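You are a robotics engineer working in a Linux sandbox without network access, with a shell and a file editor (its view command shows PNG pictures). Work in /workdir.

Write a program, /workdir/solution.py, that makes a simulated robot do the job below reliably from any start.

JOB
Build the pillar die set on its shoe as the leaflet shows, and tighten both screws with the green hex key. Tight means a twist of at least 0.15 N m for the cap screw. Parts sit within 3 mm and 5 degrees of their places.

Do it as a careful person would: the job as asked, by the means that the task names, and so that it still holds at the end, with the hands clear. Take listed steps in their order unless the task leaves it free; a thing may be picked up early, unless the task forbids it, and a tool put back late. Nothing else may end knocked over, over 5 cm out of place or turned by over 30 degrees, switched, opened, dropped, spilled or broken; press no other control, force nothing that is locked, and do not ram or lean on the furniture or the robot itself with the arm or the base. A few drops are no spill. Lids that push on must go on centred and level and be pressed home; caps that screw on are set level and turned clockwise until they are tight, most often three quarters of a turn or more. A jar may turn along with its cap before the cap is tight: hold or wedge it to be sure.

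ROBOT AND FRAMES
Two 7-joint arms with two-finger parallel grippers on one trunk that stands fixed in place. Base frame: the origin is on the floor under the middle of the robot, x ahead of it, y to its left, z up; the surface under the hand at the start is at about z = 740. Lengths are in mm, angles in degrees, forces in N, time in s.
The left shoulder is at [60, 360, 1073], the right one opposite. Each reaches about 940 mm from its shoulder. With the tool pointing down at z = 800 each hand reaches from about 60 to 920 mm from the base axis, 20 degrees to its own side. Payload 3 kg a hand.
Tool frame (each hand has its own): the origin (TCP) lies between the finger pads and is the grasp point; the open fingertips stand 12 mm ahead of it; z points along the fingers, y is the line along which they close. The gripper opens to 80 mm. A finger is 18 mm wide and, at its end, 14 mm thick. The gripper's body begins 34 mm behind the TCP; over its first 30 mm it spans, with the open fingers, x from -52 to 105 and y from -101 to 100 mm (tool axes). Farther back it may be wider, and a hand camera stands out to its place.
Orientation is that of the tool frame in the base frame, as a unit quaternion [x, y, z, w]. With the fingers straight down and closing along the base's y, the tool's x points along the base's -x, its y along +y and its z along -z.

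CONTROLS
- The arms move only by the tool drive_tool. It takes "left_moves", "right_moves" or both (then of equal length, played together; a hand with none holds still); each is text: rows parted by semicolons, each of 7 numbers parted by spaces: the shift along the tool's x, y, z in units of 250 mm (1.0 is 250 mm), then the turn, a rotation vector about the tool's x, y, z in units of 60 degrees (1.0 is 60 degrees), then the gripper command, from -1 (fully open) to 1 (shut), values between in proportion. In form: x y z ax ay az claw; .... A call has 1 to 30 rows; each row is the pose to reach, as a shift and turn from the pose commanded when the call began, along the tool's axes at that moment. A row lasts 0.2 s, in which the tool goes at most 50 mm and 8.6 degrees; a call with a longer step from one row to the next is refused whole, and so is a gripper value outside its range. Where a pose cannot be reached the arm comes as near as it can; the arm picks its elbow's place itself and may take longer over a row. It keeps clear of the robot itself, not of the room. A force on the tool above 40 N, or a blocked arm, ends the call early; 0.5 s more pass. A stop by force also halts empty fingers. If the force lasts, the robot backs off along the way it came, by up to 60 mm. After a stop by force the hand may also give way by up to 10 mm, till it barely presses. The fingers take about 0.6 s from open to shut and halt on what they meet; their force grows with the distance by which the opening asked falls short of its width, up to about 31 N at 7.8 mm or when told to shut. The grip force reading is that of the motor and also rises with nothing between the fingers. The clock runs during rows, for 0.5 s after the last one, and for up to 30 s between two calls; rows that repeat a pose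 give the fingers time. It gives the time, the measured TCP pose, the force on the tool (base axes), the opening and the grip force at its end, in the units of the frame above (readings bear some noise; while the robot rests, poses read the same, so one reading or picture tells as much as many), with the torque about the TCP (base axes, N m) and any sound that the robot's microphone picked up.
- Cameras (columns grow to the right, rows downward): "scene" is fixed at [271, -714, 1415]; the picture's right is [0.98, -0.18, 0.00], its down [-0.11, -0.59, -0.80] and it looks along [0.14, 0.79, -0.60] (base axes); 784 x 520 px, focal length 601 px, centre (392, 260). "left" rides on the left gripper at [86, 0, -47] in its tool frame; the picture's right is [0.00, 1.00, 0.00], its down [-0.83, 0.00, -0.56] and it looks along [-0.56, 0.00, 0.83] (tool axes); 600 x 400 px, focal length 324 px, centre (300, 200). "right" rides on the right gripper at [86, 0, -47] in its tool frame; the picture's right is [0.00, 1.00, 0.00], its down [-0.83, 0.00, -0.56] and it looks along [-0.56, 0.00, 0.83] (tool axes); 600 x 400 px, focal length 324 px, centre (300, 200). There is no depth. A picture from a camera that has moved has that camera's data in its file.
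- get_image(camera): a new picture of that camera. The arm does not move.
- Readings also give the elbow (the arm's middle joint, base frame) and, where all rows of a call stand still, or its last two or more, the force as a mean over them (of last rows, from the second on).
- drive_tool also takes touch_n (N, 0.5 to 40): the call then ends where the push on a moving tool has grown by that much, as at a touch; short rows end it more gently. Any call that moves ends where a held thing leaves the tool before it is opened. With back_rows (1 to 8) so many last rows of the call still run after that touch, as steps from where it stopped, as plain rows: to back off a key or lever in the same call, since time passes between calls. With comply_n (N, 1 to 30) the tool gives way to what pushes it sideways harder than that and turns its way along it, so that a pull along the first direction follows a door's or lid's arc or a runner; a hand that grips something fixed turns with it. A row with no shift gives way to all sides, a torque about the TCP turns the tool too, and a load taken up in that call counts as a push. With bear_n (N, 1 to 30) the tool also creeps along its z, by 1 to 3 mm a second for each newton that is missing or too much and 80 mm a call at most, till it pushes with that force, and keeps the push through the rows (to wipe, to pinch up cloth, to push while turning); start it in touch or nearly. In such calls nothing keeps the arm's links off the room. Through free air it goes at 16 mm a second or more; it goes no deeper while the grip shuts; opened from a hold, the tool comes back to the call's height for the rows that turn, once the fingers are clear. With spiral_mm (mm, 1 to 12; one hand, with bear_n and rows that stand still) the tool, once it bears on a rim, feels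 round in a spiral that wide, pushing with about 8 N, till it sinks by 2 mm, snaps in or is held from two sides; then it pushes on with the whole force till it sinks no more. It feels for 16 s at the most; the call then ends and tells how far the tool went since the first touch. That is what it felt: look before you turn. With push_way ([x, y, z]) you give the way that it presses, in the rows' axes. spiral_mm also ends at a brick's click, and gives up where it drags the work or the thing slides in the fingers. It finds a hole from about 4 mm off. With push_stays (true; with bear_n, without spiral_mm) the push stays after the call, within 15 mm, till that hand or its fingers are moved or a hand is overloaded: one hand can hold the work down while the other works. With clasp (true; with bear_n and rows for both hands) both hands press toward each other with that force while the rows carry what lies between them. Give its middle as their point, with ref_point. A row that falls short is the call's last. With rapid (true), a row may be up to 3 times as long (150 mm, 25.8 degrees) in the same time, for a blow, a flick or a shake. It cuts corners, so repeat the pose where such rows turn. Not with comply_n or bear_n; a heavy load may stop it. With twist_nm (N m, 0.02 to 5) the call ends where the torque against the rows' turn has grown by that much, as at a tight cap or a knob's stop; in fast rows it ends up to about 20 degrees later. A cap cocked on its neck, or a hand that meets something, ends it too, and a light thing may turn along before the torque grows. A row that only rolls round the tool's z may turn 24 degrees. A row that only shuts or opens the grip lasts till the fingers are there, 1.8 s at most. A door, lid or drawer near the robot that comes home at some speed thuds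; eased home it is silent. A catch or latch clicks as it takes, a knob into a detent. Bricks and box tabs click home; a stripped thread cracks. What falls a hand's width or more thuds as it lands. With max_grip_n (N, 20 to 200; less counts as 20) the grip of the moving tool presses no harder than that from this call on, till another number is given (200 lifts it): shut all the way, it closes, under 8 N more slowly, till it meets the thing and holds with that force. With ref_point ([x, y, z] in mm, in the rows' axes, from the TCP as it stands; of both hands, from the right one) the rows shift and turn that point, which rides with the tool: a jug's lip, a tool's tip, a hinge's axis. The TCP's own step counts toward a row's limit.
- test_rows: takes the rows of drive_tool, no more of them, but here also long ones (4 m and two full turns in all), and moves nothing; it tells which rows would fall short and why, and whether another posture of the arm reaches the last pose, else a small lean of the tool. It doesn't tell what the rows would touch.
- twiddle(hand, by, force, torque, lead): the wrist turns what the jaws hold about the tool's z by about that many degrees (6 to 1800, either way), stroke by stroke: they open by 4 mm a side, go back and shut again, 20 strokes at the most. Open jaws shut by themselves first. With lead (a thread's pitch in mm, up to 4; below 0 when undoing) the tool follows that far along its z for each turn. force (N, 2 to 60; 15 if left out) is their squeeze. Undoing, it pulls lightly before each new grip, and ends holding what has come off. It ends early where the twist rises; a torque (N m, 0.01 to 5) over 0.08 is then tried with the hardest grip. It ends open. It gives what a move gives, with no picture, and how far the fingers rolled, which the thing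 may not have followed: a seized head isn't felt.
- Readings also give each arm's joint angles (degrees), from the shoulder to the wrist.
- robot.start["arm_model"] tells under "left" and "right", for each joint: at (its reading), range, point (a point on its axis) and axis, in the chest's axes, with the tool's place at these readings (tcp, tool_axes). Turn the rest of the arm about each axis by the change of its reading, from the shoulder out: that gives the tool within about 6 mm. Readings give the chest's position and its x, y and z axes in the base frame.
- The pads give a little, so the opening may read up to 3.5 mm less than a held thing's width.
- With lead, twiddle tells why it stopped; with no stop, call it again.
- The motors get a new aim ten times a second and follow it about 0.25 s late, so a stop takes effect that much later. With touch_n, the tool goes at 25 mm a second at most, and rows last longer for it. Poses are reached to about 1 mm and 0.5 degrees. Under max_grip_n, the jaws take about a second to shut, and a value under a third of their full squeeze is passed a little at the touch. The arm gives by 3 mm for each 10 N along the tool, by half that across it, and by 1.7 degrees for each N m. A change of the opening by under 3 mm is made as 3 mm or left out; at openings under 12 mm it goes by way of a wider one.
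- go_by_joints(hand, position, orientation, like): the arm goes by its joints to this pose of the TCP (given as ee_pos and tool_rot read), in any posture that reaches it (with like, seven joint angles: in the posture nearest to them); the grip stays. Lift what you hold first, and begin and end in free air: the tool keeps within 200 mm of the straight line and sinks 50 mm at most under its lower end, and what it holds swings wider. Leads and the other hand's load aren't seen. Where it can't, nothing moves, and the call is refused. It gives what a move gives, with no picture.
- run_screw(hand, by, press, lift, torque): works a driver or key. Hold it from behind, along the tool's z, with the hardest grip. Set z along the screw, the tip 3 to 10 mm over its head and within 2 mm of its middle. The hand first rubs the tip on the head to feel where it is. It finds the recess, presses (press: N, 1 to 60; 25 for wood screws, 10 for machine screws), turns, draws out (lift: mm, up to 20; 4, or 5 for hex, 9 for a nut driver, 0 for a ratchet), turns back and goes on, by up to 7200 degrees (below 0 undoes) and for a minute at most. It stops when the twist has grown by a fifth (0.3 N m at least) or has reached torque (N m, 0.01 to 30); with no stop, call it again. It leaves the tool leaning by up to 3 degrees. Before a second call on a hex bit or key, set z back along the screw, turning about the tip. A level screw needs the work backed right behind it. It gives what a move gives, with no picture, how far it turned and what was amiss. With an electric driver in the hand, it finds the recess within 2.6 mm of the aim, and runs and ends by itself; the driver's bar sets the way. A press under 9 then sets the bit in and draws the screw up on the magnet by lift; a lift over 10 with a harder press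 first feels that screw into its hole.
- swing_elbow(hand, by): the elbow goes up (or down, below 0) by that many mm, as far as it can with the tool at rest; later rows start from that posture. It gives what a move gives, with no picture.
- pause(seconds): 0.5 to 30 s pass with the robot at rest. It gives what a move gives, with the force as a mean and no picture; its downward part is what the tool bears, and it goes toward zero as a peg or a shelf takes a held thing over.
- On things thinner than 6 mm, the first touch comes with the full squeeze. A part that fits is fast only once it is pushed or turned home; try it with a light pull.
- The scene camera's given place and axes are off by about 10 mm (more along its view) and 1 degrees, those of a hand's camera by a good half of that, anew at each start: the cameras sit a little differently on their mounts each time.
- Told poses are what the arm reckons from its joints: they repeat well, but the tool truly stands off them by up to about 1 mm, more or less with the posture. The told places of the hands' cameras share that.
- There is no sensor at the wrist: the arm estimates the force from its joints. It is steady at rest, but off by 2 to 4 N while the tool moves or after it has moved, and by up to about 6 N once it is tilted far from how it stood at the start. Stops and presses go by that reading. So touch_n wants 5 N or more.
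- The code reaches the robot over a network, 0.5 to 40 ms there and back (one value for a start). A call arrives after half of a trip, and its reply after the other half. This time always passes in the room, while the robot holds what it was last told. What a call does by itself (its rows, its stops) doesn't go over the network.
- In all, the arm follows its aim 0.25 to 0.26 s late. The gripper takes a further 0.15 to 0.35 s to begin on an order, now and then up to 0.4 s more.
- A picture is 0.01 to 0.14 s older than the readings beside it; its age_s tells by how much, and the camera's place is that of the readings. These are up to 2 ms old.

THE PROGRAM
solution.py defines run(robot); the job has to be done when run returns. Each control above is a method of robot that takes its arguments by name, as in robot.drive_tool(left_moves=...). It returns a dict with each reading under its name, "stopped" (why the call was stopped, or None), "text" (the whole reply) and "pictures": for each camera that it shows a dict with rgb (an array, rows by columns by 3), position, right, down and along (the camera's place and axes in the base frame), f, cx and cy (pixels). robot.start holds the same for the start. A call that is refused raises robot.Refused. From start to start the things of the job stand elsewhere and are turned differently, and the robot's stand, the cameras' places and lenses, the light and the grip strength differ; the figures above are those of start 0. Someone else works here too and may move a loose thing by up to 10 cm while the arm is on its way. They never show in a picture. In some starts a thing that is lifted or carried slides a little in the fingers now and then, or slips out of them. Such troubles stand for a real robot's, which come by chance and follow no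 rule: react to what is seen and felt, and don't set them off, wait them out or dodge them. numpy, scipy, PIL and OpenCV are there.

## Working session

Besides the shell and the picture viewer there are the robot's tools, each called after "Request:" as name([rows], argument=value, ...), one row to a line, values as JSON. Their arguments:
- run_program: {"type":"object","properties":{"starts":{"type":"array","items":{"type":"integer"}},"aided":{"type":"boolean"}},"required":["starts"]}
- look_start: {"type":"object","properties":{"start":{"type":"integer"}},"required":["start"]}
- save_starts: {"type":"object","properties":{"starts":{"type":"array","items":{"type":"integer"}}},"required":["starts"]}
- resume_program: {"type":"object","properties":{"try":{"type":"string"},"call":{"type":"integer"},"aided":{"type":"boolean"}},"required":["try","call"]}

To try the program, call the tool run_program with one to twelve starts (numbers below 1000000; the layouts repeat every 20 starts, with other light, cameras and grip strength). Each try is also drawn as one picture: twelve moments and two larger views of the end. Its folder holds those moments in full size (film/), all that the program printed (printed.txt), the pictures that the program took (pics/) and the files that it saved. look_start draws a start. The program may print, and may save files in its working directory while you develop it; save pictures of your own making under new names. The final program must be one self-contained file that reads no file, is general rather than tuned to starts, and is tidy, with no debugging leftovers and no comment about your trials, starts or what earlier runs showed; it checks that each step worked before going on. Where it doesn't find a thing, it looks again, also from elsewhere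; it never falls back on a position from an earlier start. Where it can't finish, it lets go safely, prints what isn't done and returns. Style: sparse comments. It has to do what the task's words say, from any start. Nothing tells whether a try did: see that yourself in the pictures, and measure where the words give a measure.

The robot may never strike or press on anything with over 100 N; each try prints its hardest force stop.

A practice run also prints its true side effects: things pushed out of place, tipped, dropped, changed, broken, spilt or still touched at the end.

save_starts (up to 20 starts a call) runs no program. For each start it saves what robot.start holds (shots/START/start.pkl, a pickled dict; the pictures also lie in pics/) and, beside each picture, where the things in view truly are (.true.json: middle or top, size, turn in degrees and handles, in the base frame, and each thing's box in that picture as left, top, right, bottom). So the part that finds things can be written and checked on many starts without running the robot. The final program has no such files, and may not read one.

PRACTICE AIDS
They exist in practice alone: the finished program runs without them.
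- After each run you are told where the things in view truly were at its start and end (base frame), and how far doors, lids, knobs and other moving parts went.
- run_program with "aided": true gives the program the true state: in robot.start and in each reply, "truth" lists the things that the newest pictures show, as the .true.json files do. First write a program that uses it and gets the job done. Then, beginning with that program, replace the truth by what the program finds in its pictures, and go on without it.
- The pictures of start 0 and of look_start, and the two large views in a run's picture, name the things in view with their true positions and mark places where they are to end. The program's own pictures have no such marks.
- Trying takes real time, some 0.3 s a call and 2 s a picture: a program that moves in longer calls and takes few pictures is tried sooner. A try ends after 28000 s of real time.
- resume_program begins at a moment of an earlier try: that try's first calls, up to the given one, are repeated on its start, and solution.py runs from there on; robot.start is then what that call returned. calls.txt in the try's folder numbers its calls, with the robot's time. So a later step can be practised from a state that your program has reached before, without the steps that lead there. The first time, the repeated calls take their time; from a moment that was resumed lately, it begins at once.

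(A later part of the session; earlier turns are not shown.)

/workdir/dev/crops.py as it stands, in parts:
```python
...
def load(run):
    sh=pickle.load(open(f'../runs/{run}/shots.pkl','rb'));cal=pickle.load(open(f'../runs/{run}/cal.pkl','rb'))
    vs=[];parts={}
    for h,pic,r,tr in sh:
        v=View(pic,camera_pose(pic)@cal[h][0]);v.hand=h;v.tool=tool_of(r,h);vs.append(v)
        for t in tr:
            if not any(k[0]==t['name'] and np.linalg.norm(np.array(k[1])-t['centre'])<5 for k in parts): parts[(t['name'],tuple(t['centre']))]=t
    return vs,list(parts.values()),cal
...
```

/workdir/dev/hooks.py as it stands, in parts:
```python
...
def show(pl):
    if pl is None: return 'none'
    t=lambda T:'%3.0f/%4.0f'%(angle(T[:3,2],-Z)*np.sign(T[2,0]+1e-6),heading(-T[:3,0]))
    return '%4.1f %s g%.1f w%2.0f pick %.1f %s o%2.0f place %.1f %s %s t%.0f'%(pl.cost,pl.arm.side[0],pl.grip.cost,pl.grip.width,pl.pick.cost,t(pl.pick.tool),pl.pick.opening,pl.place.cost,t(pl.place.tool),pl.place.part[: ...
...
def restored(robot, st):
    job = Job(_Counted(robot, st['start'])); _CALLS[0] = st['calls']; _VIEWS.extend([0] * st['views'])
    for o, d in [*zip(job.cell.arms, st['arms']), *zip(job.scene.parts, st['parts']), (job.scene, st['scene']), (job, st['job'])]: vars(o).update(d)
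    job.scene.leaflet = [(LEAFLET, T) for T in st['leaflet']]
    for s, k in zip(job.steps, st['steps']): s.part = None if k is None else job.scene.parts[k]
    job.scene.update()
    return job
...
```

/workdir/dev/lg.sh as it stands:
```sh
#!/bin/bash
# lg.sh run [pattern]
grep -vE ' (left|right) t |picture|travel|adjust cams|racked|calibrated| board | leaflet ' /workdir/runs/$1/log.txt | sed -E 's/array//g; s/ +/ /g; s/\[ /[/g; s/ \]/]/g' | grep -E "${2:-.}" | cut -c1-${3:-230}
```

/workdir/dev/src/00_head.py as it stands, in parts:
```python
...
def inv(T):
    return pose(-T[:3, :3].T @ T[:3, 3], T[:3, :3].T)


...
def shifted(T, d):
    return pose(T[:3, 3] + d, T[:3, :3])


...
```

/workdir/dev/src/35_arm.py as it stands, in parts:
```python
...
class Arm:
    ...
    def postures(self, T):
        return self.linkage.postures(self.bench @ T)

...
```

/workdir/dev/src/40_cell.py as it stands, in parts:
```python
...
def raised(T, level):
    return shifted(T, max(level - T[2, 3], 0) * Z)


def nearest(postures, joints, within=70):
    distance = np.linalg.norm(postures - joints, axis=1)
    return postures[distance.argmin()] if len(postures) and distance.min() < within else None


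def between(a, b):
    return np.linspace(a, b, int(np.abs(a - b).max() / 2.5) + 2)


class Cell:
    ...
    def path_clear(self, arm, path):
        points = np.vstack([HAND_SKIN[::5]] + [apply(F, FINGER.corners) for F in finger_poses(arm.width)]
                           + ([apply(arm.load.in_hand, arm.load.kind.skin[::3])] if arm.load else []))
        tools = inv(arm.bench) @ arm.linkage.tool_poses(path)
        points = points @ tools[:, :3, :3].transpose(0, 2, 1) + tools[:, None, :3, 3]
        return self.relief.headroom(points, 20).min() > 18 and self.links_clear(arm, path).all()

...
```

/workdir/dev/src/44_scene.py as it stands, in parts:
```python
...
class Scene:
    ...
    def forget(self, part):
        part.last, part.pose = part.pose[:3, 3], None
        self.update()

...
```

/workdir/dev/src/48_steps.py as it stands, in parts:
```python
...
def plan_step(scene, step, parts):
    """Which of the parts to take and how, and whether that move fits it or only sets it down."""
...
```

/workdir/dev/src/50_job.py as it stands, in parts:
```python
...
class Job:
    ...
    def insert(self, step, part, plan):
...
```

```bash
cd /workdir/dev/src && cat 46_plan* 48_steps* 50_job*
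```

```text
# ---------------------------------------------------------------- choosing grips

ACROSS, ALONG, AXIAL = turn(Z, 90) @ DOWN, DOWN, turn(X, 90) @ DOWN

# Where the pads may take a part: the way they close, the middle between them, the width, a cost.
SITES = {
    DOWEL: [(ALONG, z * Z, 10, 0) for z in (17, 11, 0)],
    PILLAR: [(ALONG, z * Z, 16, 0) for z in (46, 34, 18, 0)],
    DIE_PLATE: [(ACROSS, y * Y, 52, abs(y) / 12) for y in (0, -16, 16)] + [(AXIAL, 18 * X, 12, 3)],
    BUTTON: [(ALONG, z * Z, 21.6, 0) for z in (6, 0)] + [(AXIAL, 0 * Z, 20, 3)],
    BRIDGE: [(ACROSS, [0, y, 5.6], 28, abs(y) / 20) for y in (0, -14, 14, -27, 27)] + [(ALONG, 5.6 * Z, 76, 1.5)]
            + [(AXIAL, y * Y, 18, 3) for y in (-27, 27)],
    SPRING: [(ALONG, z * Z, 30, 0) for z in (19, 12, 0)] + [(AXIAL, 0 * Z, 50, 3)],
    BUSH: [(ALONG, z * Z, 23.6, 0) for z in (10, 4)] + [(ALONG, -12.5 * Z, 30.5, 1.5), (AXIAL, 0 * Z, 30, 3)],
    TOP_PLATE: [(ACROSS, y * Y, 52, abs(y) / 8) for y in (0, -16, 16)] + [(AXIAL, 18 * X, 14, 3)],
    PUNCH: [(ALONG, 18.2 * Z, 17.8, 0), (ALONG, 0 * Z, 11.6, 0.5), (ALONG, -8 * Z, 11.6, 1), (AXIAL, 0 * Z, 45, 3)],
    SHANK_PLATE: [(ACROSS, [0, y, -12], 30, abs(y) / 14) for y in (0, -20, 20)] + [(ALONG, -12 * Z, 76, 2.5)]
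                 + [(way, 9 * Z, 20, 1.5) for way in (ACROSS, ALONG)],
    SCREW: [(ALONG, 10 * Z, 12.9, 0), (ALONG, -6 * Z, 7.2, 2), (AXIAL, 0 * Z, 28, 3)],
    KEY: [(ACROSS, 42.4 * Z, 16, 0)],
}
OFFSETS = (0, 2), (0, 6.5), (0, 9), (0, 12.5), (-5, 5), (5, 5), (-6, 8), (6, 8)
PAD = np.array([(x, 0, z) for x in np.arange(-8.5, 9) for z in np.arange(-7.5, 12)])
FINGERTIPS = FINGER_SKIN[FINGER_SKIN[:, 2] > -35]


@dataclass
class Grip:
    """The tool's pose in the part's frame. The jaws may come down aside of it and push the part over as they close."""
    tool: np.ndarray
    width: float
    cost: float
    aside: float = 0


@dataclass
class Reach:
    """A way for an arm to stand at a part: the tool's pose, the part's, the joints, and how far the jaws may open."""
    cost: float
    tool: np.ndarray = None
    part: np.ndarray = None
    joints: np.ndarray = None
    opening: float = 0


@dataclass
class Plan:
    cost: float
    arm: Arm = None
    grip: Grip = None
    pick: Reach = None
    place: Reach = None


def fingers_at(width):
    return np.vstack([apply(F, FINGERTIPS) for F in finger_poses(width)])


def spread(poses, points):
    return points @ poses[:, :3, :3].transpose(0, 2, 1) + poses[:, None, :3, 3]


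@functools.cache
def grips(kind):
    found = []
    for way, point, width, cost in SITES[kind]:
        for roll, (x, z) in itertools.product(range(-180, 180, 6), OFFSETS):
            T = shifted(way, point) @ turn(Y, roll) @ pose([-x, 0, -z])
            distances = np.max([kind.shape.distance(apply(T, PAD + side * width / 2 * Y)) for side in (-1, 1)], axis=0)
            touch = PAD[distances < max(distances.min(), 0) + 0.12]
            span = np.linalg.norm(np.ptp(touch, axis=0)) if distances.min() < 0.8 else 0
            if (span > 5.5 and kind.shape.distance(apply(T, fingers_at(width))).min() > -0.6
                    and kind.shape.distance(apply(T, HAND_SKIN[HAND_SKIN[:, 2] > -115])).min() > 4):
                lever = np.linalg.norm(apply(T, touch.mean(0)) - kind.weight_at)
                depth = np.minimum(9 - np.abs(touch[:, 0]), 12 - touch[:, 2]).max()
                found.append(Grip(T, width, cost + 14 / span + 4 / depth - 0.5 + abs(touch[:, 0].mean()) / 8 + 0.2 * lever / span))
    return found + [Grip(g.tool, g.width, g.cost + 2, aside) for g in found for aside in (-7, 7) if not kind.round and g.width < 56]


def pinches(kind, place):
    """Grips on any two opposite sides of a part as it lies; they serve to get it out of a tight place."""
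    points, found = apply(place, skin(kind.shape, max(kind.shape.radius / 14, 1.2))), []
    low, high = points[:, 2].min(), points[:, 2].max()
    for yaw, tilt in itertools.product(range(0, 180, 10), (0, -12, 12, -26, 26)):
        R = turn(Z, yaw) @ turn(Y, tilt) @ DOWN
        for x, tips in itertools.product(np.linspace(-1, 1, 19) * (kind.shape.radius + 2), np.arange(high - 4, max(low, high - 20), -1.5)):
            T = shifted(R, np.r_[place[:2, 3] + x * unit(R[:2, 0]), tips + 12 * -R[2, 2] + 9 * abs(R[2, 0])])
            local = apply(inv(T), points)
            outside = np.maximum(np.abs(local[:, 0]) - 9, local[:, 2] - 12)
            held = local[outside < -1]
            width = np.ptp(held[:, 1]) if len(held) > 20 else 0
            if 5 < width < 72 and np.ptp(local[outside < 1, 1]) < width + 1.2:
                a, b = held[held[:, 1] < held[:, 1].min() + 0.6], held[held[:, 1] > held[:, 1].max() - 0.6]
                skew = np.maximum(np.maximum(a.min(0) - b.max(0), b.min(0) - a.max(0)), 0)[::2].max() / width
                middle = (a.mean(0) + b.mean(0)) / 2
                lever = np.linalg.norm(apply(T, middle)[:2] - apply(place, kind.weight_at)[:2])
                cost = 2 + 10 * skew + lever / 8 + 6 / max(12 - middle[2], 1) + 4 / max(9 - abs(middle[0]), 1)
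                found += [Grip(inv(place) @ T @ pose(middle * Y) @ turn(Z, flip), width, cost) for flip in (0, 180) if skew < 0.25]
    return found


def tilt_cost(tools):
    tilt, slant = np.degrees(np.arccos(np.clip(-tools[..., 2, 2], -1, 1))), np.degrees(np.arcsin(np.abs(tools[..., 2, 1]).clip(0, 1)))
    return np.where((tilt < 62) & (slant < 32), (tilt / 36) ** 2 + (slant / 20) ** 2, np.inf)


def crowding(relief, tools, width, aside):
    """For each tool pose, a cost for how little room the gripper has there, and the jaws' opening."""
    cost, openings, left = np.full(len(tools), np.inf), np.zeros(len(tools)), np.arange(len(tools))
    for penalty, play, margin in ((3.5, 2.5, 1), (1.2, 4, 2), (0, 7, 4)):
        opening = min(width + 2 * (play + abs(aside)), 80)
        for points, beside, above in ((fingers_at(opening), margin, 1.2), (HAND_SKIN, margin + 5, margin + 2), (fingers_at(width), 1, 1.2)):
            left = left[relief.headroom(spread(tools[left], points), beside) > above]
        cost[left], openings[left] = penalty, opening
    return cost, openings


def reaches(cell, arms, relief, places, extra, grip, weight, bound, aside=0):
    """For each arm the cheapest way to hold the grip with the part at one of the places."""
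    tools = places @ grip.tool @ pose(aside * Y)
    cost = extra + weight * tilt_cost(tools)
    some = np.flatnonzero(cost < bound)
    penalty, openings = crowding(relief, tools[some], grip.width, aside)
    cost, best = cost[some] + penalty, {arm: Reach(bound) for arm in arms}
    for k, arm in itertools.product(np.argsort(cost)[:40], arms):
        if cost[k] + 0.3 < best[arm].cost:
            joints, strain = cell.posture(arm, tools[some[k]], moving=0.3)
            if cost[k] + strain < best[arm].cost and nearest(arm.postures(raised(tools[some[k]], 200)), joints) is not None:
                best[arm] = Reach(cost[k] + strain, tools[some[k]], places[some[k]], joints, openings[k])
    return best


def plan_move(cell, relief, starts, choice, places, extra, bound, weight=1.3):
    """The cheapest grip that takes a part from one of the starts to one of the places, each of which has an extra cost."""
    floors = [(g.cost + tilt_cost(starts @ g.tool).min(), (extra + weight * tilt_cost(places @ g.tool)).min(), g) for g in choice]
    best = Plan(bound)
    for to_pick, to_place, grip in sorted(floors, key=lambda floor: floor[0] + floor[1]):
        if to_pick + to_place + 0.8 > best.cost:
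            break
        picks = reaches(cell, cell.arms, relief, starts, grip.cost, grip, 1, best.cost - to_place - 0.4, grip.aside)
        arms = [arm for arm in cell.arms if picks[arm].tool is not None]
        if arms:
            for arm, place in reaches(cell, arms, relief, places, extra, grip, weight, best.cost - min(picks[a].cost for a in arms)).items():
                if place.tool is not None and picks[arm].cost + place.cost < best.cost:
                    best = Plan(picks[arm].cost + place.cost, arm, grip, picks[arm], place)
    return best if best.arm else None


def free_spots(relief, near, count=5):
    """Level places on the board with the most room round them."""
    flat = (relief.height == 0).astype(np.uint8)
    room = cv2.distanceTransform((relief.height <= 0).astype(np.uint8), cv2.DIST_L2, 5)
    x, y = np.mgrid[:flat.shape[0], :flat.shape[1]] + relief.ORIGIN[:, None, None]
    worth = (np.minimum(room, 70) - np.hypot(x - near[0], y - near[1]) / 25) * (cv2.distanceTransform(flat, cv2.DIST_L2, 5) > 42)
    spots = []
    while len(spots) < count and worth.max() > 0:
        spots.append(np.array([x.flat[worth.argmax()], y.flat[worth.argmax()], 0.0]))
        worth[np.hypot(x - spots[-1][0], y - spots[-1][1]) < 35] = 0
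    return spots


def grounded(kind, T):
    return pose(-Z * (kind.shape.corners @ T[2, :3]).min(), T[:3, :3])


def leaning(kind, rest):
    """Turns in which the part may be let go so that it comes to that rest, with their costs."""
    corners = apply(rest, kind.shape.corners)
    foot = corners[corners[:, 2] < corners[:, 2].min() + 0.3] - apply(rest, kind.weight_at)
    sides = (Y, foot[:, 0].max()), (-Y, -foot[:, 0].min()), (X, -foot[:, 1].min()), (-X, foot[:, 1].max())
    return [(rest, 0)] + [(turn(axis, lean) @ rest, lean / 8) for axis, side in sides for lean in (6, 12, 18)
                          if lean <= 0.45 * np.degrees(np.arctan2(side, -foot[0, 2]))]
# ---------------------------------------------------------------- the leaflet's steps

@dataclass(eq=False)
class Step:
    """A part goes into or over its guide. Entry and seat are heights of its centre; it may be let go up to drop above the seat."""
    kind: Kind
    guide: Kind
    y: float
    entry: float
    seat: float
    drop: float
    part: Part = None

    def __str__(self):
        return self.kind.name + (' on the left' if self.y > 0 else ' on the right' if self.y < 0 else '')


def leaflet_steps():
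    rows = ((DOWEL, None, DOWEL_Y, 44.5, 30.5, 6), (DIE_PLATE, DOWEL, 0, 59, 28, 6), (BUTTON, DIE_PLATE, 0, 44, 32, 6),
            (BRIDGE, DOWEL, 0, 62, 43, 6), (PILLAR, None, PILLAR_Y, 78, 60, 6), (SPRING, PILLAR, PILLAR_Y, 141, 47, 40),
            (BUSH, PILLAR, PILLAR_Y, 131, 87, 24), (TOP_PLATE, PILLAR, 0, 123, 84, 6), (PUNCH, TOP_PLATE, 0, 113.5, 77, 22),
            (SHANK_PLATE, TOP_PLATE, 0, 118.5, 110, 3), (SCREW, SHANK_PLATE, DOWEL_Y, 119, 105, 6))
    return [Step(kind, guide, side, *heights) for kind, guide, y, *heights in rows for side in sorted({y, -y}, reverse=True)]


def at_height(T, z):
    return shifted(T, T[:3, 2] * (z - T[2, 3]) / T[2, 2])


def way_in(scene, step, z):
    """The part's pose, by its guides as they were measured, when its centre is at that height."""
    guides = [p.pose for p in scene.guides(step)] or [scene.shoe]
    if step.guide is None or not step.guide.round:
        along = guides[0][:3, 1] * np.sign(guides[0][1, 1])
        return at_height(pose(guides[0][:3, 3] + step.y * along, swing(Y, along * [1, 1, 0])[:3, :3]), z)
    if len(guides) == 1:
        return at_height(pose(guides[0][:3, 3], swing(Z, guides[0][:3, 2])[:3, :3]), z)
    a, b = sorted((at_height(T, z + step.kind.bottom)[:3, 3] for T in guides), key=lambda p: p[1])
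    return at_height(shifted(swing(Y, b - a), (a + b) / 2), z)


def plan_fitting(scene, step, relief, starts, bound):
    drops = np.linspace(0, step.drop, int(step.drop / 4) + 2)
    turns = [S for S in step.kind.symmetries() if S[2, 2] > 0]
    places = np.array([way_in(scene, step, step.seat + drop) @ S for drop in drops for S in turns])
    extra = np.repeat(drops * (0.05 + 0.9 / step.drop), len(turns))
    return plan_move(scene.cell, relief, alike(step.kind, starts), grips(step.kind), places, extra, bound)


def alike(kind, poses):
    return (np.reshape(poses, (-1, 1, 4, 4)) @ kind.symmetries()).reshape(-1, 4, 4)


def onward_costs(scene, step, relief, places, worst=15):
    """What it would cost to fit the part from each of the places; inf where it has no room."""
    room = relief.headroom(spread(places, step.kind.skin), 8) > -0.5
    costs = np.where(room, worst, np.inf)
    plan = room.any() and plan_fitting(scene, step, relief, places[room][::5], worst)
    for k in np.flatnonzero(room) if plan else ():
        pick = reaches(scene.cell, [plan.arm], relief, alike(step.kind, places[k]), plan.grip.cost, plan.grip, 1, worst - plan.place.cost)
        costs[k] = pick[plan.arm].cost + plan.place.cost
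    return costs


def plan_setting_down(scene, step, part, bound):
    """A move to a free place on the board from which the part is easier to fit. Its cost includes the fitting."""
    relief, kind, places, extra = scene.relief(part), part.kind, [], []
    frames = np.array([shifted(turn(Z, yaw), spot) for spot in free_spots(relief, part.pose[:3, 3]) for yaw in range(0, 360, 30)])
    start, present = max(itertools.product(alike(kind, part.pose), kind.rests), key=lambda pair: pair[0][2, :3] @ pair[1][2, :3])
    for rest in kind.rests if len(frames) else ():
        if rest is present or kind.steady(rest):
            onward = onward_costs(scene, step, relief, frames @ grounded(kind, rest))
            as_it_lies = [(rest @ swing(start[2, :3], rest[2, :3]), 2.5)] if rest is present else []
            for T, cost in leaning(kind, rest) + as_it_lies:
                places.append(frames @ grounded(kind, T))
                extra.append(onward + cost + np.arange(len(frames)) / 100)
    if places:
        places, extra = np.concatenate(places), np.concatenate(extra)
        return (plan_move(scene.cell, relief, alike(kind, start), grips(kind), places, extra, bound, 1)
                or bound > 25 and plan_move(scene.cell, relief, start[None], pinches(kind, start), places, extra, bound, 1) or None)


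def plan_step(scene, step, parts):
    """Which of the parts to take and how, and whether that move fits it or only sets it down."""
    best, bound = None, 14
    for part in parts:
        plan = plan_fitting(scene, step, scene.relief(part), part.pose, bound)
        if plan:
            best, bound = (part, plan, True), plan.cost
    bound = bound - 1.5 if best else 32
    for part in parts if bound > 6 else ():
        plan = plan_setting_down(scene, step, part, bound)
        if plan:
            best, bound = (part, plan, False), plan.cost
    return best
# ---------------------------------------------------------------- taking, fitting and putting down

class Job:
    def __init__(self, robot):
        self.cell = Cell(robot)
        self.scene = Scene(self.cell)
        self.steps = leaflet_steps()

    def hover(self, arm, T, reach):
        self.cell.travel(arm, T, nearest(arm.postures(T), reach.joints))

    def take(self, part, plan):
        arm, scene, shape = plan.arm, self.scene, part.kind.shape
        arm.jaws(plan.pick.opening)
        self.hover(arm, shifted(plan.pick.tool, 50 * Z), plan.pick)
        views = [arm.view(self.cell.other(arm).gripper())]
        others = [(BOARD, np.eye(4))] + scene.things(part)
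        T = fit(shape, plan.pick.part, views, stiffness([2, 2, 0.5], [1.5, 1.5, 4]), others, (7, 5, 4, 3, 2, 2))[0]
        note('sighted', part.kind.name, round(support(shape, T, views, others), 2), twist_between(plan.pick.part, T) * [1, 1, 1, 57.3, 57.3, 57.3])  # dev
        if support(shape, T, views, others) < 0.3 or misfit(part.kind, T, plan.pick.part)[0] > 5:
            scene.forget(part)
            raise Trouble(f'the {part.kind.name} is not where it was')
        goal = T @ inv(plan.pick.part) @ plan.pick.tool
        goal = shifted(goal, (plan.pick.tool[2, 3] - goal[2, 3]) / 2 * Z)
        arm.move(shifted(goal, 30 * Z), 15)
        stopped = arm.move(shifted(goal, 5 * Z), 5, touch_n=7) or arm.move(goal, 1.5, touch_n=6)
        if stopped and arm.tool[2, 3] > goal[2, 3] + 2.5:
            scene.forget(part)
            raise Trouble(f'something is in the way at the {part.kind.name}')
        if stopped:
            arm.move(shifted(goal, (arm.tool[2, 3] + 0.5 - goal[2, 3]) * Z))
        arm.jaws(0)
        part.in_hand = inv(arm.tool) @ T
        part.in_hand[1, 3] = (inv(plan.grip.tool))[1, 3]
        scene.forget(part)
        note('gripped', part.kind.name, 'want', round(plan.grip.width, 1), 'got', arm.width, 'off', twist_between(goal, arm.tool)[:3])  # dev
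        if not -4.5 < arm.width - plan.grip.width < 2.5:
            arm.jaws(plan.pick.opening)
            raise Trouble(f'the {part.kind.name} was not gripped')
        arm.load, part.width = part, arm.width
        if arm.shift(22 * Z, 6):
            raise Trouble(f'the {part.kind.name} could not be lifted')
        self.check_held(arm)

    def check_held(self, arm):
        part = arm.load
        if arm.width < max(part.width - 6, 2):
            arm.load, part.last = None, arm.tool[:3, 3]
            raise Trouble(f'the {part.kind.name} slipped out')

    def let_go(self, arm, opening, rise):
        part, arm.load = arm.load, None
        part.pose = arm.tool @ part.in_hand
        arm.jaws(max(opening, arm.width + 5))
        arm.rest()
        arm.shift(12 * Z, 4)
        arm.shift(rise * Z, 25)

    def watch(self, arm, points, earlier):
        """A view of the points from the other hand, from the side."""
        things = self.scene.assembly() + arm.gripper()
        for distance in (205, 250, 310):
            views = self.cell.look(self.cell.other(arm), points, distance, earlier, things, beside=True, pitches=(-36, -24, -12, 0))
            if views:
                return views
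        return []

    def gauge(self, arm, views):
        """Measures how the part sits in the hand, and where its guides stand."""
        part, scene = arm.load, self.scene
        shape, around = part.kind.shape, scene.assembly()
        prior = stiffness([2.5, 0.8, 2.5], [1, 5, 1], arm.tool)

        def tried(x, z, roll):
            T = arm.tool @ shifted(turn(Y, roll), [x, 0, z]) @ part.in_hand
            T = fit(shape, T, views, prior, around, (8, 6, 4, 3, 2))[0]
            return support(shape, T, views, around), T

        best = tried(0, 0, 0)
        note('   in hand', round(best[0], 2), twist_between(part.in_hand, inv(arm.tool) @ best[1]) * [1, 1, 1, 57.3, 57.3, 57.3])  # dev
        if best[0] < 0.6:
            others = [tried(*start) for start in itertools.product((-5, 0, 5), (-5, 0, 5, 10), (-24, -10, 0, 10, 24))]
            best = max([(best[0] + 0.04, best[1])] + others, key=first)
        T, = scene.refit(views, [(shape, best[1], prior)])
        note('   gauged', [round(support(shape, T, [v], around), 2) for v in views], twist_between(part.in_hand, inv(arm.tool) @ T) * [1, 1, 1, 57.3, 57.3, 57.3])  # dev
        change = misfit(part.kind, part.in_hand, inv(arm.tool) @ T)
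        part.in_hand = inv(arm.tool) @ T
        return change

    def insert(self, step, part, plan):
        arm, scene, cell = plan.arm, self.scene, self.cell
        watcher, release = cell.other(arm), plan.place.part[2, 3]
        spin = inv(way_in(scene, step, release)) @ plan.place.part

        def tool_at(z):
            return way_in(scene, step, z) @ spin @ inv(part.in_hand)

        def height():
            return (arm.tool @ part.in_hand)[2, 3]

        self.hover(arm, tool_at(step.entry + 20), plan.place)
        self.check_held(arm)
        arm.bound_for = [plan.place.joints, arm.joints]
        own = [arm.view()]
        mouth = apply(way_in(scene, step, step.entry), part.kind.skin[part.kind.skin[:, 2] < part.kind.bottom + 12])
        side = self.watch(arm, np.vstack([mouth, mouth + 20 * Z])[::3], own)
        mm, degrees = self.gauge(arm, own + side)
        for attempt in range(3):
            arm.move(tool_at(step.entry + 7), 10, touch_n=8)
            if attempt or mm > 2.5 or degrees > 2.5:
                self.check_held(arm)
                self.gauge(arm, [arm.view()] + [watcher.view(arm.gripper()) for _ in side])
            arm.move(tool_at(step.entry + 3), 4)
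            room = cell.relief.headroom(apply(tool_at(release), np.vstack([fingers_at(arm.width), HAND_SKIN])), 1)
            lowest = release + max(1.2 - room, -PROBE if release < step.seat + 0.5 else 0)
            stopped = arm.move(tool_at(lowest), 2.5, touch_n=7)
            note('lowered', step, 'to', round(height(), 1), 'aim', round(lowest, 1), 'F', arm.force, bool(stopped), 'off', twist_between(tool_at(height()), arm.tool)[:2])  # dev
            self.check_held(arm)
            if height() < max(lowest, step.seat) + 3:
                break
            if attempt:
                arm.rows([[0] * 6 + [arm.claw]] * 2, bear_n=9, spiral_mm=4, push_way=(-arm.tool[2, :3]).tolist())
                note('spiralled to', round(height(), 1), arm.said.splitlines()[-4], arm.said.splitlines()[-1])  # dev
                if height() < step.entry - 5:
                    break
        self.let_go(arm, plan.place.opening, step.entry - step.seat + 15)
        views = [arm.view()] + [watcher.view(arm.gripper()) for _ in side]
        arm.bound_for = []
        self.confirm(step, part, views)

    def confirm(self, step, part, views):
        """Checks in the views that the part has come to its seat."""
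        scene, shape = self.scene, part.kind.shape
        around = scene.assembly() + [(BOARD, np.eye(4))]
        adjust(views, [], around, [(shape, way_in(scene, step, step.seat))], (3, 2))
        tries = []
        for z in np.arange(step.seat - 6, step.entry + 1, 3):
            T = fit(shape, way_in(scene, step, z), views, stiffness([0.8, 0.8, 2], 1.5), around, (3, 3, 2))[0]
            tries.append((support(shape, T, views, around), T))
        merit, T = max(tries, key=first)
        part.pose = None
        T, = scene.refit(views, [(shape, T, stiffness([0.8, 0.8, 2], 1.5))])
        note('confirm', step, round(merit, 2), T[:3, 3], 'lean', T[:2, 2] * 57.3, 'yaw', round(heading(T[:3, 0]), 1), 'profile', [(int(T[2, 3].round()), round(float(m), 2)) for m, T in tries[:7]])  # dev
        part.pose, part.fitted, step.part = T, True, part
        scene.update()

    def set_down(self, part, plan):
        arm = plan.arm
        self.hover(arm, shifted(plan.place.part @ inv(part.in_hand), 30 * Z), plan.place)
        self.check_held(arm)
        self.gauge(arm, [arm.view()])
        goal = plan.place.part @ inv(part.in_hand)
        goal = shifted(goal, Z * max(0.6 - apply(goal, fingers_at(plan.place.opening))[:, 2].min(), 0))
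        if arm.move(shifted(goal, 4 * Z), 5, touch_n=7) or arm.move(goal, 1.5, touch_n=6):
            arm.shift(0.6 * Z)
        self.let_go(arm, plan.place.opening, 40)
        self.scene.update()
        self.scene.forget(part)

    def build(self, step):
        scene = self.scene
        for _ in range(8):
            parts = [p for p in scene.parts if p.kind is step.kind and not p.fitted]
            try:
                for part in parts:
                    if part.pose is None:
                        scene.hunt(part)
                choice = plan_step(scene, step, parts)
                if choice is None:
                    raise Lost(f'there is no room to take the {step.kind.name}')
                part, plan, fits = choice
                note('PLAN', step, part.pose[:3, 3], 'fit' if fits else 'SET DOWN', show(plan))  # dev
                self.take(part, plan)
                if fits:
                    return self.insert(step, part, plan)
                self.set_down(part, plan)
            except Trouble as trouble:
                note('TROUBLE', trouble)  # dev
                self.recover()
        raise Lost(f'the {step} would not go in')

    def upright(self, arm, point):
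        """The easiest pose with the tool straight down at the point."""
        poses = [shifted(turn(Z, yaw) @ DOWN, point) for yaw in range(-180, 180, 15)]
        postures = [self.cell.posture(arm, T, moving=0.2) for T in poses]
        costs = [cost + (0 if q is None else (q[6] / 70) ** 2) for q, cost in postures]
        return poses[np.argmin(costs)], postures[np.argmin(costs)][0]

    def take_key(self):
        scene, key = self.scene, self.scene.parts[0]
        places = np.array([shifted(turn(Z, yaw), [*SHOE_AT, 180]) for yaw in range(0, 360, 30)])
        plan = plan_move(self.cell, scene.relief(key), alike(KEY, key.pose), [KEY_GRIP], places, np.zeros(len(places)), 20)
        note('PLAN key', show(plan))  # dev
        self.take(key, plan)
        return plan

    def tighten(self, arm, step):
        key, screw, scene = arm.load, step.part, self.scene
        head = apply(screw.pose, SCREW.top * Z)
        T, joints = self.upright(arm, head + 105 * Z)

        def tool_at(height):
            tip = apply(pose(R=T[:3, :3]) @ key.in_hand, KEY.bottom * Z)
            return pose(apply(screw.pose, SCREW.top * Z) + height * Z - tip, T[:3, :3])

        self.cell.travel(arm, tool_at(15), joints)
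        arm.bound_for = [joints + roll * np.eye(7)[6] for roll in (-90, -45, 45, 90)]
        own = [arm.view()]
        side = self.watch(arm, head + np.outer([-4, 0, 10, 20, 40], Z), own)
        self.gauge(arm, own + side)
        for _ in range(4):
            arm.move(tool_at(6), 5, touch_n=8)
            arm.read(self.cell.robot.run_screw(hand=arm.side, by=3600, press=10, lift=5, torque=0.3))
            note('SCREWED', [l for l in arm.said.splitlines() if not l.startswith(('left_', 'right_', 'chest'))], 'tip', apply(arm.tool @ key.in_hand, KEY.bottom * Z))  # dev
            arm.shift(22 * Z, 6)
            arm.move(tool_at(15))
            views = [arm.view()] + [self.cell.other(arm).view(arm.gripper()) for _ in side]
            screw.fitted, T0, screw.pose = False, screw.pose, None
            self.gauge(arm, views)
            before = T0[2, 3]
            self.confirm(step, screw, views)
            if before - screw.pose[2, 3] < 0.6:
                break
        arm.bound_for = []

    def recover(self):
        for arm in self.cell.arms:
            arm.bound_for = []
            if arm.load:
                raise Lost('held')
            if arm.tool[2, 3] < 150:
                arm.shift(50 * Z, 20)


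PROBE = 3
KEY_GRIP = Grip(shifted(ACROSS, 42 * Z), 15.5, 0)
```

```bash
cd /workdir/dev && tail -40 ../runs/013_start33/log.txt | cut -c1-260; ls ../runs/013_start33 ../runs/013_start0
```

```text
1371.3 c476 left t 693.6 at [-55.82 700.08 327.73] F [-0.1 -1.1  0.7] w 31.8 q [-13. -28. -16. 145.  -8.  63. -24.] 
1373.1 c477 right t 695.9 at [  -9.76 -171.07   79.82] F [-0.4  0.2  0.4] w 43.5 q [ 13.   5.  -5. 158.   2.  17. -63.] 
1373.9 c478 right t 696.9 at [ -10.35 -171.28   66.22] F [-0.4  0.2 -0.9] w 43.5 q [ 13.   8.  -5. 158.   3.  15. -64.] 
1374.6 c479 right t 697.9 at [ -10.25 -171.28   66.22] F [-0.5  0.4 -0.9] w 43.5 q [ 13.   8.  -5. 158.   3.  15. -64.] 
1375.4 c480 picture 94 right
1375.5 c480 sighted shank plate 0.6 [-0.17 -0.84  0.81  0.05 -0.27  0.06]
1376.4 c481 right t 699.1 at [ -10.34 -172.49   46.02] F [-1.3 -1.  -0.3] w 43.5 q [ 12.  12.  -4. 157.   4.  11. -65.] 
1377.8 c482 right t 700.8 at [  -9.92 -171.61   21.82] F [ 1.5  0.8 -0.1] w 43.5 q [ 12.  17.  -3. 156.   8.   7. -68.] 
1379.1 c483 right t 702.3 at [ -10.71 -172.21   16.62] F [-2.2  0.6  0.4] w 43.5 q [ 12.  18.  -2. 156.   9.   6. -68.] 
1386.5 c484 right t 704.0 at [ -10.91 -172.11   16.62] F [-1.6  0.9 -0.3] w 29.7 q [ 12.  18.  -2. 156.   9.   6. -68.] 
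1386.5 c484 gripped shank plate want 30 got 29.7 off [-0.75 -0.06  0.22]
1391.2 c485 right t 705.5 at [ -10.93 -172.     38.52] F [-0.8  0.5 -2.8] w 29.7 q [ 13.  13.  -4. 157.   7.   9. -67.] 
1391.2 c485 TROUBLE the right arm has no way there
1391.2 c485 Traceback (most recent call last):
  File "solution.py", line 1719, in build
    return self.insert(step, part, plan)
           ~~~~~~~~~~~^^^^^^^^^^^^^^^^^^
  File "solution.py", line 1645, in insert
    self.hover(arm, tool_at(step.entry + 20), plan.place)
    ~~~~~~~~~~^^^^^^^^^^^^^^^^^^^^^^^^^^^^^^^^^^^^^^^^^^^
  File "solution.py", line 1554, in hover
    self.cell.travel(arm, T, nearest(arm.postures(T), reach.joints))
    ~~~~~~~~~~~~~~~~^^^^^^^^^^^^^^^^^^^^^^^^^^^^^^^^^^^^^^^^^^^^^^^^
  File "solution.py", line 997, in travel
    raise Trouble(f'the {arm.side} arm has no way there')
<run_path>.Trouble: the right arm has no way there

During handling of the above exception, another exception occurred:

Traceback (most recent call last):
  File "solution.py", line 1855, in run
    job.build(step)
    ~~~~~~~~~^^^^^^
  File "solution.py", line 1723, in build
    self.recover()
    ~~~~~~~~~~~~^^
  File "solution.py", line 1774, in recover
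    raise Lost('held')
<run_path>.Lost: held

../runs/013_start0:
calls.txt
film
film.png
log.txt
pics
printed.txt
sketch.pkl
solution.py
state_0059.pkl
state_0093.pkl
state_0133.pkl
state_0162.pkl
state_0191.pkl
state_0222.pkl
state_0252.pkl
state_0283.pkl
state_0314.pkl
state_0343.pkl
state_0371.pkl
state_0403.pkl
state_0432.pkl
state_0462.pkl
state_0496.pkl
state_0561.pkl
state_0623.pkl
views.pkl

../runs/013_start33:
calls.txt
film
film.png
log.txt
pics
printed.txt
sketch.pkl
solution.py
state_0059.pkl
state_0100.pkl
state_0132.pkl
state_0162.pkl
state_0191.pkl
state_0222.pkl
state_0252.pkl
state_0283.pkl
state_0313.pkl
state_0346.pkl
state_0382.pkl
state_0417.pkl
state_0445.pkl
state_0474.pkl
views.pkl
```

```bash
cd /workdir/dev && ./lg.sh 013_start33 'PLAN|TROUBLE|lowered|confirm|gripped|spiral' 170
```

```text
 120.8 c59 PLAN dowel on the left [102.12 143.13 22.91] fit 1.2 r g0.8 w10 pick 1.0 0/ 120 o24 place 0.2 0/ 0 [-25 27 30] t0
 148.8 c67 gripped dowel want 10 got 9.3 off [-0.17 -0.26 0.08]
 194.6 c84 lowered dowel on the left to 43.0 aim 29.7 F [0.3 0.3 2.] True off [-0.61 0.37]
 210.7 c91 lowered dowel on the left to 42.9 aim 30.2 F [-0.3 -0.5 -0.8] True off [-0.19 -0.13]
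 253.3 c92 spiralled to 31.0 the right tool went since the first touch: [0.0, -1.2, 0.0] stopped in row 2 (right hand): it sank and bears again, or is held from two sides
 265.8 c100 confirm dowel on the left 0.72 [-25.15 27. 30.59] lean [0.42 0.11] yaw 0.0 profile [(26, 0.63), (28, 0.66), (31, 0.72), (33, 0.65), (36, 0.56), (39, 0.54), (4
 266.2 c100 PLAN dowel on the right [101.94 177.23 23.22] fit 1.7 r g0.8 w10 pick 1.2 18/ -45 o24 place 0.5 18/ 30 [-25 -27 30] t0
 288.4 c112 gripped dowel want 10 got 9.3 off [0.34 0.19 0.22]
 320.0 c124 lowered dowel on the right to 31.3 aim 27.5 F [-0.7 -2.9 -1.1] True off [-0.26 -0.22]
 330.8 c132 confirm dowel on the right 0.59 [-24.56 -27.02 30.33] lean [-3.21 -0.97] yaw -0.0 profile [(24, 0.51), (30, 0.58), (30, 0.59), (31, 0.56), (35, 0.49), (39, 0.
 331.8 c132 PLAN die plate [-59.14 196.36 6.01] fit 2.6 l g1.1 w52 pick 1.8 18/-133 o66 place 0.7 18/ -89 [-24 0 28] t0
 351.8 c142 gripped die plate want 52 got 51.6 off [-0.13 0.08 0.17]
 393.1 c154 lowered die plate to 29.0 aim 25.5 F [-1.7 0.7 -4.1] True off [0.01 -0.24]
 405.2 c162 confirm die plate 0.76 [-24.77 -0.42 28.3] lean [0.35 -0.17] yaw 0.2 profile [(22, 0.3), (28, 0.75), (28, 0.76), (28, 0.76), (32, 0.38), (36, 0.3), (40, 0.26)
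 421.1 c162 PLAN die button [-151.16 119.12 -1.32] fit 8.6 l g1.8 w22 pick 4.7 48/-179 o36 place 3.9 -42/ -90 [-25 0 38] t0
 450.1 c171 gripped die button want 21.6 got 21.0 off [-0.18 1. 0.66]
 477.6 c183 lowered die button to 37.8 aim 38.0 F [2.3 -3.2 -0.5] False off [0.02 0.04]
 486.7 c191 confirm die button 0.62 [-24.76 -0.86 32.36] lean [-0.29 -1.45] yaw 0.2 profile [(27, 0.3), (30, 0.51), (32, 0.62), (35, 0.53), (37, 0.29), (41, 0.26), (44, 0
 489.2 c191 PLAN stripper bridge [-133.76 -151.61 5.04] fit 1.7 l g0.7 w28 pick 1.3 -7/ -57 o42 place 0.4 6/ -89 [-25 0 43] t0
 513.5 c202 gripped stripper bridge want 28 got 27.9 off [-0.03 0.4 0.01]
 556.4 c214 lowered stripper bridge to 43.7 aim 40.0 F [-0. -0.2 0.8] True off [0.01 -0.31]
 566.3 c222 confirm stripper bridge 0.75 [-24.61 0.27 43.42] lean [0.08 -0.11] yaw 0.8 profile [(38, 0.32), (43, 0.59), (43, 0.75), (43, 0.75), (49, 0.33), (51, 0.32), (5
 567.1 c222 PLAN guide pillar on the left [101.9 217.11 56.68] fit 1.4 l g1.0 w16 pick 1.1 0/ -75 o30 place 0.3 0/-135 [-25 64 60] t0
 581.9 c232 gripped guide pillar want 16 got 15.6 off [-0.12 -0.33 0.34]
 615.6 c244 lowered guide pillar on the left to 59.8 aim 57.0 F [-0.9 -1.3 4.1] False off [0.37 0.19]
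 634.9 c252 confirm guide pillar on the left 0.66 [-24.85 64.04 59.28] lean [0.86 0.49] yaw 0.0 profile [(56, 0.59), (58, 0.66), (59, 0.66), (62, 0.63), (68, 0.61), (68, 
 635.3 c252 PLAN guide pillar on the right [101.85 262.19 56.94] fit 1.6 l g1.0 w16 pick 1.3 0/ 15 o30 place 0.3 0/-120 [-25 -64 60] t0
 652.3 c262 gripped guide pillar want 16 got 15.6 off [0.45 0.19 -0.13]
 691.3 c275 lowered guide pillar on the right to 59.2 aim 57.0 F [0.3 1. 2.8] False off [0.21 -0.46]
 704.8 c283 confirm guide pillar on the right 0.8 [-24.5 -63.85 59.57] lean [0.09 0.22] yaw 0.0 profile [(55, 0.72), (58, 0.78), (60, 0.8), (63, 0.75), (67, 0.73), (70, 0
 719.1 c283 PLAN spring on the left [27.05 156.36 25.03] fit 3.2 l g1.1 w30 pick 1.3 -0/-156 o44 place 1.8 -1/-135 [-24 64 69] t1
 743.3 c293 gripped spring want 30 got 28.8 off [-0.42 -0.45 -0.25]
 799.8 c305 lowered spring on the left to 68.7 aim 68.8 F [0.1 -3.1 -0.5] False off [-0.09 -0.42]
 812.5 c313 confirm spring on the left 0.79 [-24.9 63.69 46.89] lean [0.53 0.8] yaw -0.0 profile [(43, 0.66), (47, 0.77), (47, 0.79), (47, 0.79), (53, 0.55), (54, 0.58), 
 822.8 c313 PLAN spring on the right [35.82 288.1 25.05] fit 3.1 l g1.1 w30 pick 1.2 0/-161 o44 place 1.9 -1/-135 [-25 -64 69] t1
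 849.0 c321 gripped spring want 30 got 29.1 off [-0.27 0.3 0.44]
 923.7 c338 lowered spring on the right to 69.2 aim 68.8 F [-0.3 -0.9 -0.4] False off [0.1 -0.09]
 937.4 c346 confirm spring on the right 0.74 [-24.59 -64.23 47.19] lean [0.69 0.79] yaw -0.0 profile [(43, 0.64), (46, 0.68), (47, 0.74), (48, 0.72), (53, 0.51), (54, 0.5
 938.5 c346 PLAN guide bush on the left [-106.5 -21.79 14.99] fit 1.2 r g0.8 w24 pick 1.0 -0/-174 o38 place 0.2 0/ 135 [-25 64 87] t0
 959.8 c356 gripped guide bush want 23.6 got 23.4 off [-0.45 0.11 -0.42]
1009.4 c367 lowered guide bush on the left to 99.5 aim 84.0 F [-1. 1.3 -3.1] True off [0.13 0.24]
1057.4 c374 lowered guide bush on the left to 88.3 aim 84.0 F [-1. 0.2 0.6] True off [0.92 -0.38]
1069.2 c382 confirm guide bush on the left 0.61 [-24.85 64.21 87.39] lean [-1.2 2.1] yaw 0.0 profile [(83, 0.45), (86, 0.57), (87, 0.61), (89, 0.53), (93, 0.5), (95, 0.43
1069.6 c382 PLAN guide bush on the right [-20.48 306.98 8.73] fit 1.8 r g0.7 w24 pick 1.3 15/ 89 o38 place 0.4 -12/ 15 [-25 -65 87] t1
1083.9 c391 gripped guide bush want 23.6 got 23.7 off [-0.19 0.04 0.66]
1126.9 c402 lowered guide bush on the right to 105.6 aim 84.0 F [-2.5 -0.3 1.] True off [-0.44 -0.54]
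1175.3 c409 lowered guide bush on the right to 87.5 aim 84.0 F [-1.6 1.4 0.2] True off [0.29 -0.23]
1191.8 c417 confirm guide bush on the right 0.62 [-24.7 -64.19 87.23] lean [2.19 1.7] yaw -0.0 profile [(82, 0.36), (85, 0.49), (87, 0.62), (90, 0.55), (93, 0.46), (96, 0
1193.1 c417 PLAN blue top plate [92.01 0. 6.95] fit 7.2 l g3.0 w52 pick 6.8 -6/ -90 o71 place 0.4 -6/ -90 [-25 0 84] t0
1214.2 c426 gripped blue top plate want 52 got 51.9 off [-0.24 -0.19 -0.23]
1268.8 c437 lowered blue top plate to 85.5 aim 81.0 F [-1.1 -1.2 -3.1] True off [0.23 -0.36]
1285.2 c445 confirm blue top plate 0.69 [-24.27 -1.11 85.6] lean [0.34 -0.13] yaw 0.2 profile [(78, 0.21), (85, 0.63), (85, 0.68), (85, 0.69), (90, 0.35), (93, 0.34), (95
1288.4 c445 PLAN punch [-136.07 -256.22 10.49] fit 3.7 l g2.0 w18 pick 2.6 -12/-100 o32 place 1.0 -12/ -75 [-24 -1 84] t0
1309.3 c454 gripped punch want 17.8 got 16.8 off [0.17 -0.03 -0.41]
1354.0 c466 lowered punch to 84.4 aim 84.3 F [-0.3 -2.3 -0.9] False off [0.13 0.21]
1365.7 c474 confirm punch 0.57 [-24.31 -0.94 79.11] lean [-0.13 0.31] yaw 0.0 profile [(71, 0.27), (74, 0.34), (79, 0.57), (79, 0.57), (81, 0.3), (86, 0.26), (88, 0.24)]
1367.2 c474 PLAN shank plate [-10.01 -171.22 18.99] fit 1.1 r g0.7 w30 pick 0.9 0/ 69 o44 place 0.2 0/ 90 [-24 -1 110] t0
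1386.5 c484 gripped shank plate want 30 got 29.7 off [-0.75 -0.06 0.22]
1391.2 c485 TROUBLE the right arm has no way there
```

```bash
cd /workdir/dev && cat lib.py fake.py plan1.py sk.py; tail -12 ../runs/013_start33/calls.txt | cut -c1-250
```

```text
import glob,os,pickle,json,sys,time
_d=os.path.dirname(os.path.abspath(__file__))
for _f in sorted(glob.glob(_d+'/src/*.py'))+[_d+'/hooks.py']: exec(compile(open(_f).read(),_f,'exec'))
OFFLINE=True
def tool_of(r,h): return pose(r[h+'_ee_pos'],Rotation.from_quat(r[h+'_tool_rot']).as_matrix())
def draw(view,things,scale=2,crop=None,others=(),rot=True):
    im=cv2.resize(view.rgb.astype('u1'),None,fx=scale,fy=scale,interpolation=cv2.INTER_CUBIC)
    for sh,T in things:
        P,uv,n,l,k=view.trace(sh,T,others)
        for u,kk in zip(uv,k):
            cv2.circle(im,tuple(np.round(((u+0.5)*scale-0.5)*16).astype(int)),10,[(0,255,0),(255,0,255),(255,255,0)][kk],-1,cv2.LINE_AA,4)
    if crop is not None:
        c,r=crop;c=(np.array(c)*scale).astype(int);r=int(r*scale)
        im=cv2.copyMakeBorder(im,r,r,r,r,cv2.BORDER_CONSTANT);c=np.clip(c,0,np.array(im.shape[1::-1])-2*r)
        im=im[c[1]:c[1]+2*r,c[0]:c[0]+2*r]
    return np.ascontiguousarray(im[::-1,::-1]) if rot else im
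def sheet(ims,cols,out='/tmp/m.png'):
    h=max(i.shape[0] for i in ims);w=max(i.shape[1] for i in ims)
    W=np.zeros((h*((len(ims)+cols-1)//cols),w*cols,3),'u1')
    for k,i in enumerate(ims): W[k//cols*h:k//cols*h+i.shape[0],k%cols*w:k%cols*w+i.shape[1]]=i
    cv2.imwrite(out,W[...,::-1])
def label(im,t,y=14):
    cv2.putText(im,t,(3,y),0,.45,(0,0,0),3);cv2.putText(im,t,(3,y),0,.45,(255,255,255),1);return im
np.set_printoptions(precision=2,suppress=True,linewidth=200)
class FakeArm:
    pass
def load_views(run,recal=True):
    d=_d+'/../runs/'+run;out=[];cal=pickle.load(open(d+'/cal.pkl','rb')) if recal and os.path.exists(d+'/cal.pkl') else None
    arms={}
    with open(d+'/views.pkl','rb') as f:
        while True:
            try: r=pickle.load(f)
            except EOFError: break
            pic=dict(r['picture']);pic['rgb']=cv2.imdecode(pic['rgb'],1)
            lens,bench=cal[r['side']][:2] if cal else (r['lens'],r['bench'])
            tool=inv(bench)@r['told']
            scr=[(FINGER,tool@F) for F in finger_poses(r['width'])]
            ch=inv(bench)@r['bench']
            scr+=[(s,ch@T) for s,T in zip((HAND,FINGER,FINGER),(r['screens'][-3:] if len(r['screens'])>3 else []) if len(r['screens'])<7 else r['screens'][2:5])]
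            v=View(pic,tool@lens,scr);a=arms.setdefault(r['side'],FakeArm());a.side=r['side'];a.lens=lens;a.bench=bench;a.gain=r['gain']
            v.arm=a;v.told=r['told'];v.index=r['index'];v.tool=tool;out.append(v)
    return out
def truth_of(layout):
    T={}
    for f in glob.glob(_d+f'/../shots/{layout%20}/pics/*.true.json'):
        for t in json.load(open(f))['things']: T[(t['name'],tuple(t['centre']))]=t
    o=np.array(max((t for t in T.values() if t['name']=='guide pillar'),key=lambda t:t['centre'][1])['centre'])-[102,262,57]
    return [(t['name'],np.array(t['centre'])-o,t['tilt'],t['yaw']) for t in T.values()]
from lib import *
import lib
class FakeRobot:
    class Refused(Exception): pass
    def __init__(s,n): s.start=pickle.load(open(f'../shots/{n%20}/start.pkl','rb'))
def offline_scene(run):
    n=int(run.split('start')[1]);cell=Cell(FakeRobot(n));vs=load_views(run)
    for arm in cell.arms:
        L=[v for v in vs if v.arm.side==arm.side];arm.lens,arm.bench=L[0].arm.lens,L[0].arm.bench
        for v in L:v.arm=arm
        balance(arm,L)
    sc=Scene(cell)
    f=f'/tmp/scene_{run}.pkl'
    if os.path.exists(f):
        sc.leaflet,P=pickle.load(open(f,'rb'));sc.leaflet=[(LEAFLET,T) for T in sc.leaflet]
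        for p,T in zip(sc.parts,P):p.pose=T
    else:
        sc.leaflet=leaflet_in(Search(vs,sc.things(),None))
        for p in sc.parts: sc.spot(p,vs[1:])
        pickle.dump(([T for _,T in sc.leaflet],[p.pose for p in sc.parts]),open(f,'wb'))
    sc.update();return sc,vs
if __name__=='__main__':
    lib.VERBOSE=True
    for r in sys.argv[1:]: offline_scene('009_start'+r)
from fake import *
if __name__=='__main__':
  for r in sys.argv[1:]:
    sc,vs=offline_scene('009_start'+r);print('==',r)
    for st in leaflet_steps():
      c=[p for p in sc.parts if p.kind is st.kind and not p.fitted]
      for k in range(3):
        t0=time.time();res=plan_step(sc,st,c)
        if res is None: print(st,'NONE',[p.pose[:3,3].round() for p in c]);p=c[0];break
        p,pl,final=res
        if k or not final or pl.cost>float(os.environ.get('TH',0)): print('%-10s'%st.kind.name[:10],p.pose[:3,3].round().astype(int),'%3.0f'%angle(p.pose[:3,2],Z),'fit' if final else 'SET',show(pl),'%.0fs'%(time.time()-t0))
        if final: break
        p.pose=p.kind.tidy(Search([],[],sc.relief(p)).levelled(p.kind,pl.place.part,60));sc.update()
      p.pose=way_in(sc,st,st.seat);p.fitted=True;sc.update()
from lib import *
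import lib
def sketches(run):
    out=[]
    with open(_d+'/../runs/'+run+'/sketch.pkl','rb') as f:
        while True:
            try: out.append(pickle.load(f))
            except EOFError: return out
from lib import _d,_shapes
if __name__=='__main__':
    run=sys.argv[1];vs={v.index:v for v in load_views(run)};S=_shapes();ims=[];sk=sketches(run)
    R=float(os.environ.get('R',55));N=int(os.environ.get('N',300))
    for k in map(int,sys.argv[2:]):
        cams,bodies=sk[k];B=[(S[n],T) for n,T in bodies]
        for i,c in cams:
            v=vs[i];v.camera=c;uv,d=v.project(B[0][1][:3,3]);r=min(R*v.f/d,200);sc=N/2/r
            im=cv2.resize(v.rgb.astype('u1'),None,fx=sc,fy=sc,interpolation=cv2.INTER_CUBIC)
            for j,(sh,T) in enumerate(B if not os.environ.get('RAW') else []):
                P,u,n,l,kk=v.trace(sh,T,B[:j]+B[j+1:])
                for q in u: cv2.circle(im,tuple(np.round(((q+0.5)*sc-0.5)*16).astype(int)),8,(0,255,0) if j==0 else (255,0,255),-1,cv2.LINE_AA,4)
            im=cv2.copyMakeBorder(im,N//2,N//2,N//2,N//2,cv2.BORDER_CONSTANT);c=np.clip((uv*sc).astype(int),0,np.array(im.shape[1::-1])-N)
            ims.append(label(np.ascontiguousarray(im[c[1]:c[1]+N,c[0]:c[0]+N][::-1,::-1]),f'{k} v{i} {bodies[0][0]}'))
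    sheet(ims,int(os.environ.get('C',4)));print(len(sk),'sketches')
474 688.0 s get_image
475 691.4 s drive_tool
476 693.6 s go_by_joints
477 695.9 s go_by_joints
478 696.9 s drive_tool
479 697.9 s pause
480 697.9 s get_image
481 699.1 s drive_tool
482 700.8 s drive_tool
483 702.3 s drive_tool
484 704.0 s drive_tool
485 705.5 s drive_tool
```

```bash
cd /workdir/dev && export OMP_NUM_THREADS=1 && cat > st.py <<'E'
from lib import *
class FR:
    class Refused(Exception): pass
    def __init__(s,start): s.start=start
def load_state(run,call):
    st=pickle.load(open(f'../runs/{run}/state_{call:04d}.pkl','rb'))
    return restored(FR(st['start']),st)
E
cat > /tmp/a.py <<'E'
import sys;sys.path.insert(0,'/workdir/dev')
from st import *
job=load_state('013_start33',474);sc=job.scene;cell=job.cell
step=[s for s in job.steps if s.part is None][0]
parts=[p for p in sc.parts if p.kind is step.kind]
part,plan,fits=plan_step(sc,step,parts);print(show(plan),plan.pick.joints,plan.place.joints)
arm=plan.arm;print(arm.linkage.low,arm.linkage.high)
arm.told=arm.bench@shifted(plan.pick.tool,22*Z);arm.joints=np.array([13,13,-4,157,7,9,-67.]);arm.width=30
part.in_hand=inv(plan.grip.tool);sc.forget(part);arm.load=part
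goal=shifted(plan.place.tool,28*Z);j=nearest(arm.postures(goal),plan.place.joints);print(goal[:3,3],j)
for level in (-np.inf,*range(80,440,25)):
    s,e=raised(arm.tool,level),raised(goal,level)
    f,l=nearest(arm.postures(s),arm.joints),nearest(arm.postures(e),j)
    print(level,f,l,f is not None and l is not None and cell.path_clear(arm,between(f,l)))
E
python3 /tmp/a.py
```

```text
 1.1 r g0.7 w30 pick 0.9   0/  69 o44 place 0.2   0/  90 [-24  -1 110] t0 [  8.38  18.13  -0.69 155.66   2.25   6.25 -63.5 ] [ 21.67   4.8    8.58 150.75  -1.59  24.54 -58.5 ]
[-164.  -99. -164.    6. -164.  -33. -209.] [164.  99. 164. 174. 164. 179. 119.]
[-24.35  -0.79 135.  ] NoneTraceback (most recent call last):
  File "/tmp/a.py", line 13, in <module>
    f,l=nearest(arm.postures(s),arm.joints),nearest(arm.postures(e),j)
                                            ~~~~~~~^^^^^^^^^^^^^^^^^^^
  File "/workdir/dev/src/40_cell.py", line 16, in nearest
    distance = np.linalg.norm(postures - joints, axis=1)
                              ~~~~~~~~~^~~~~~~~
TypeError: unsupported operand type(s) for -: 'float' and 'NoneType'
```

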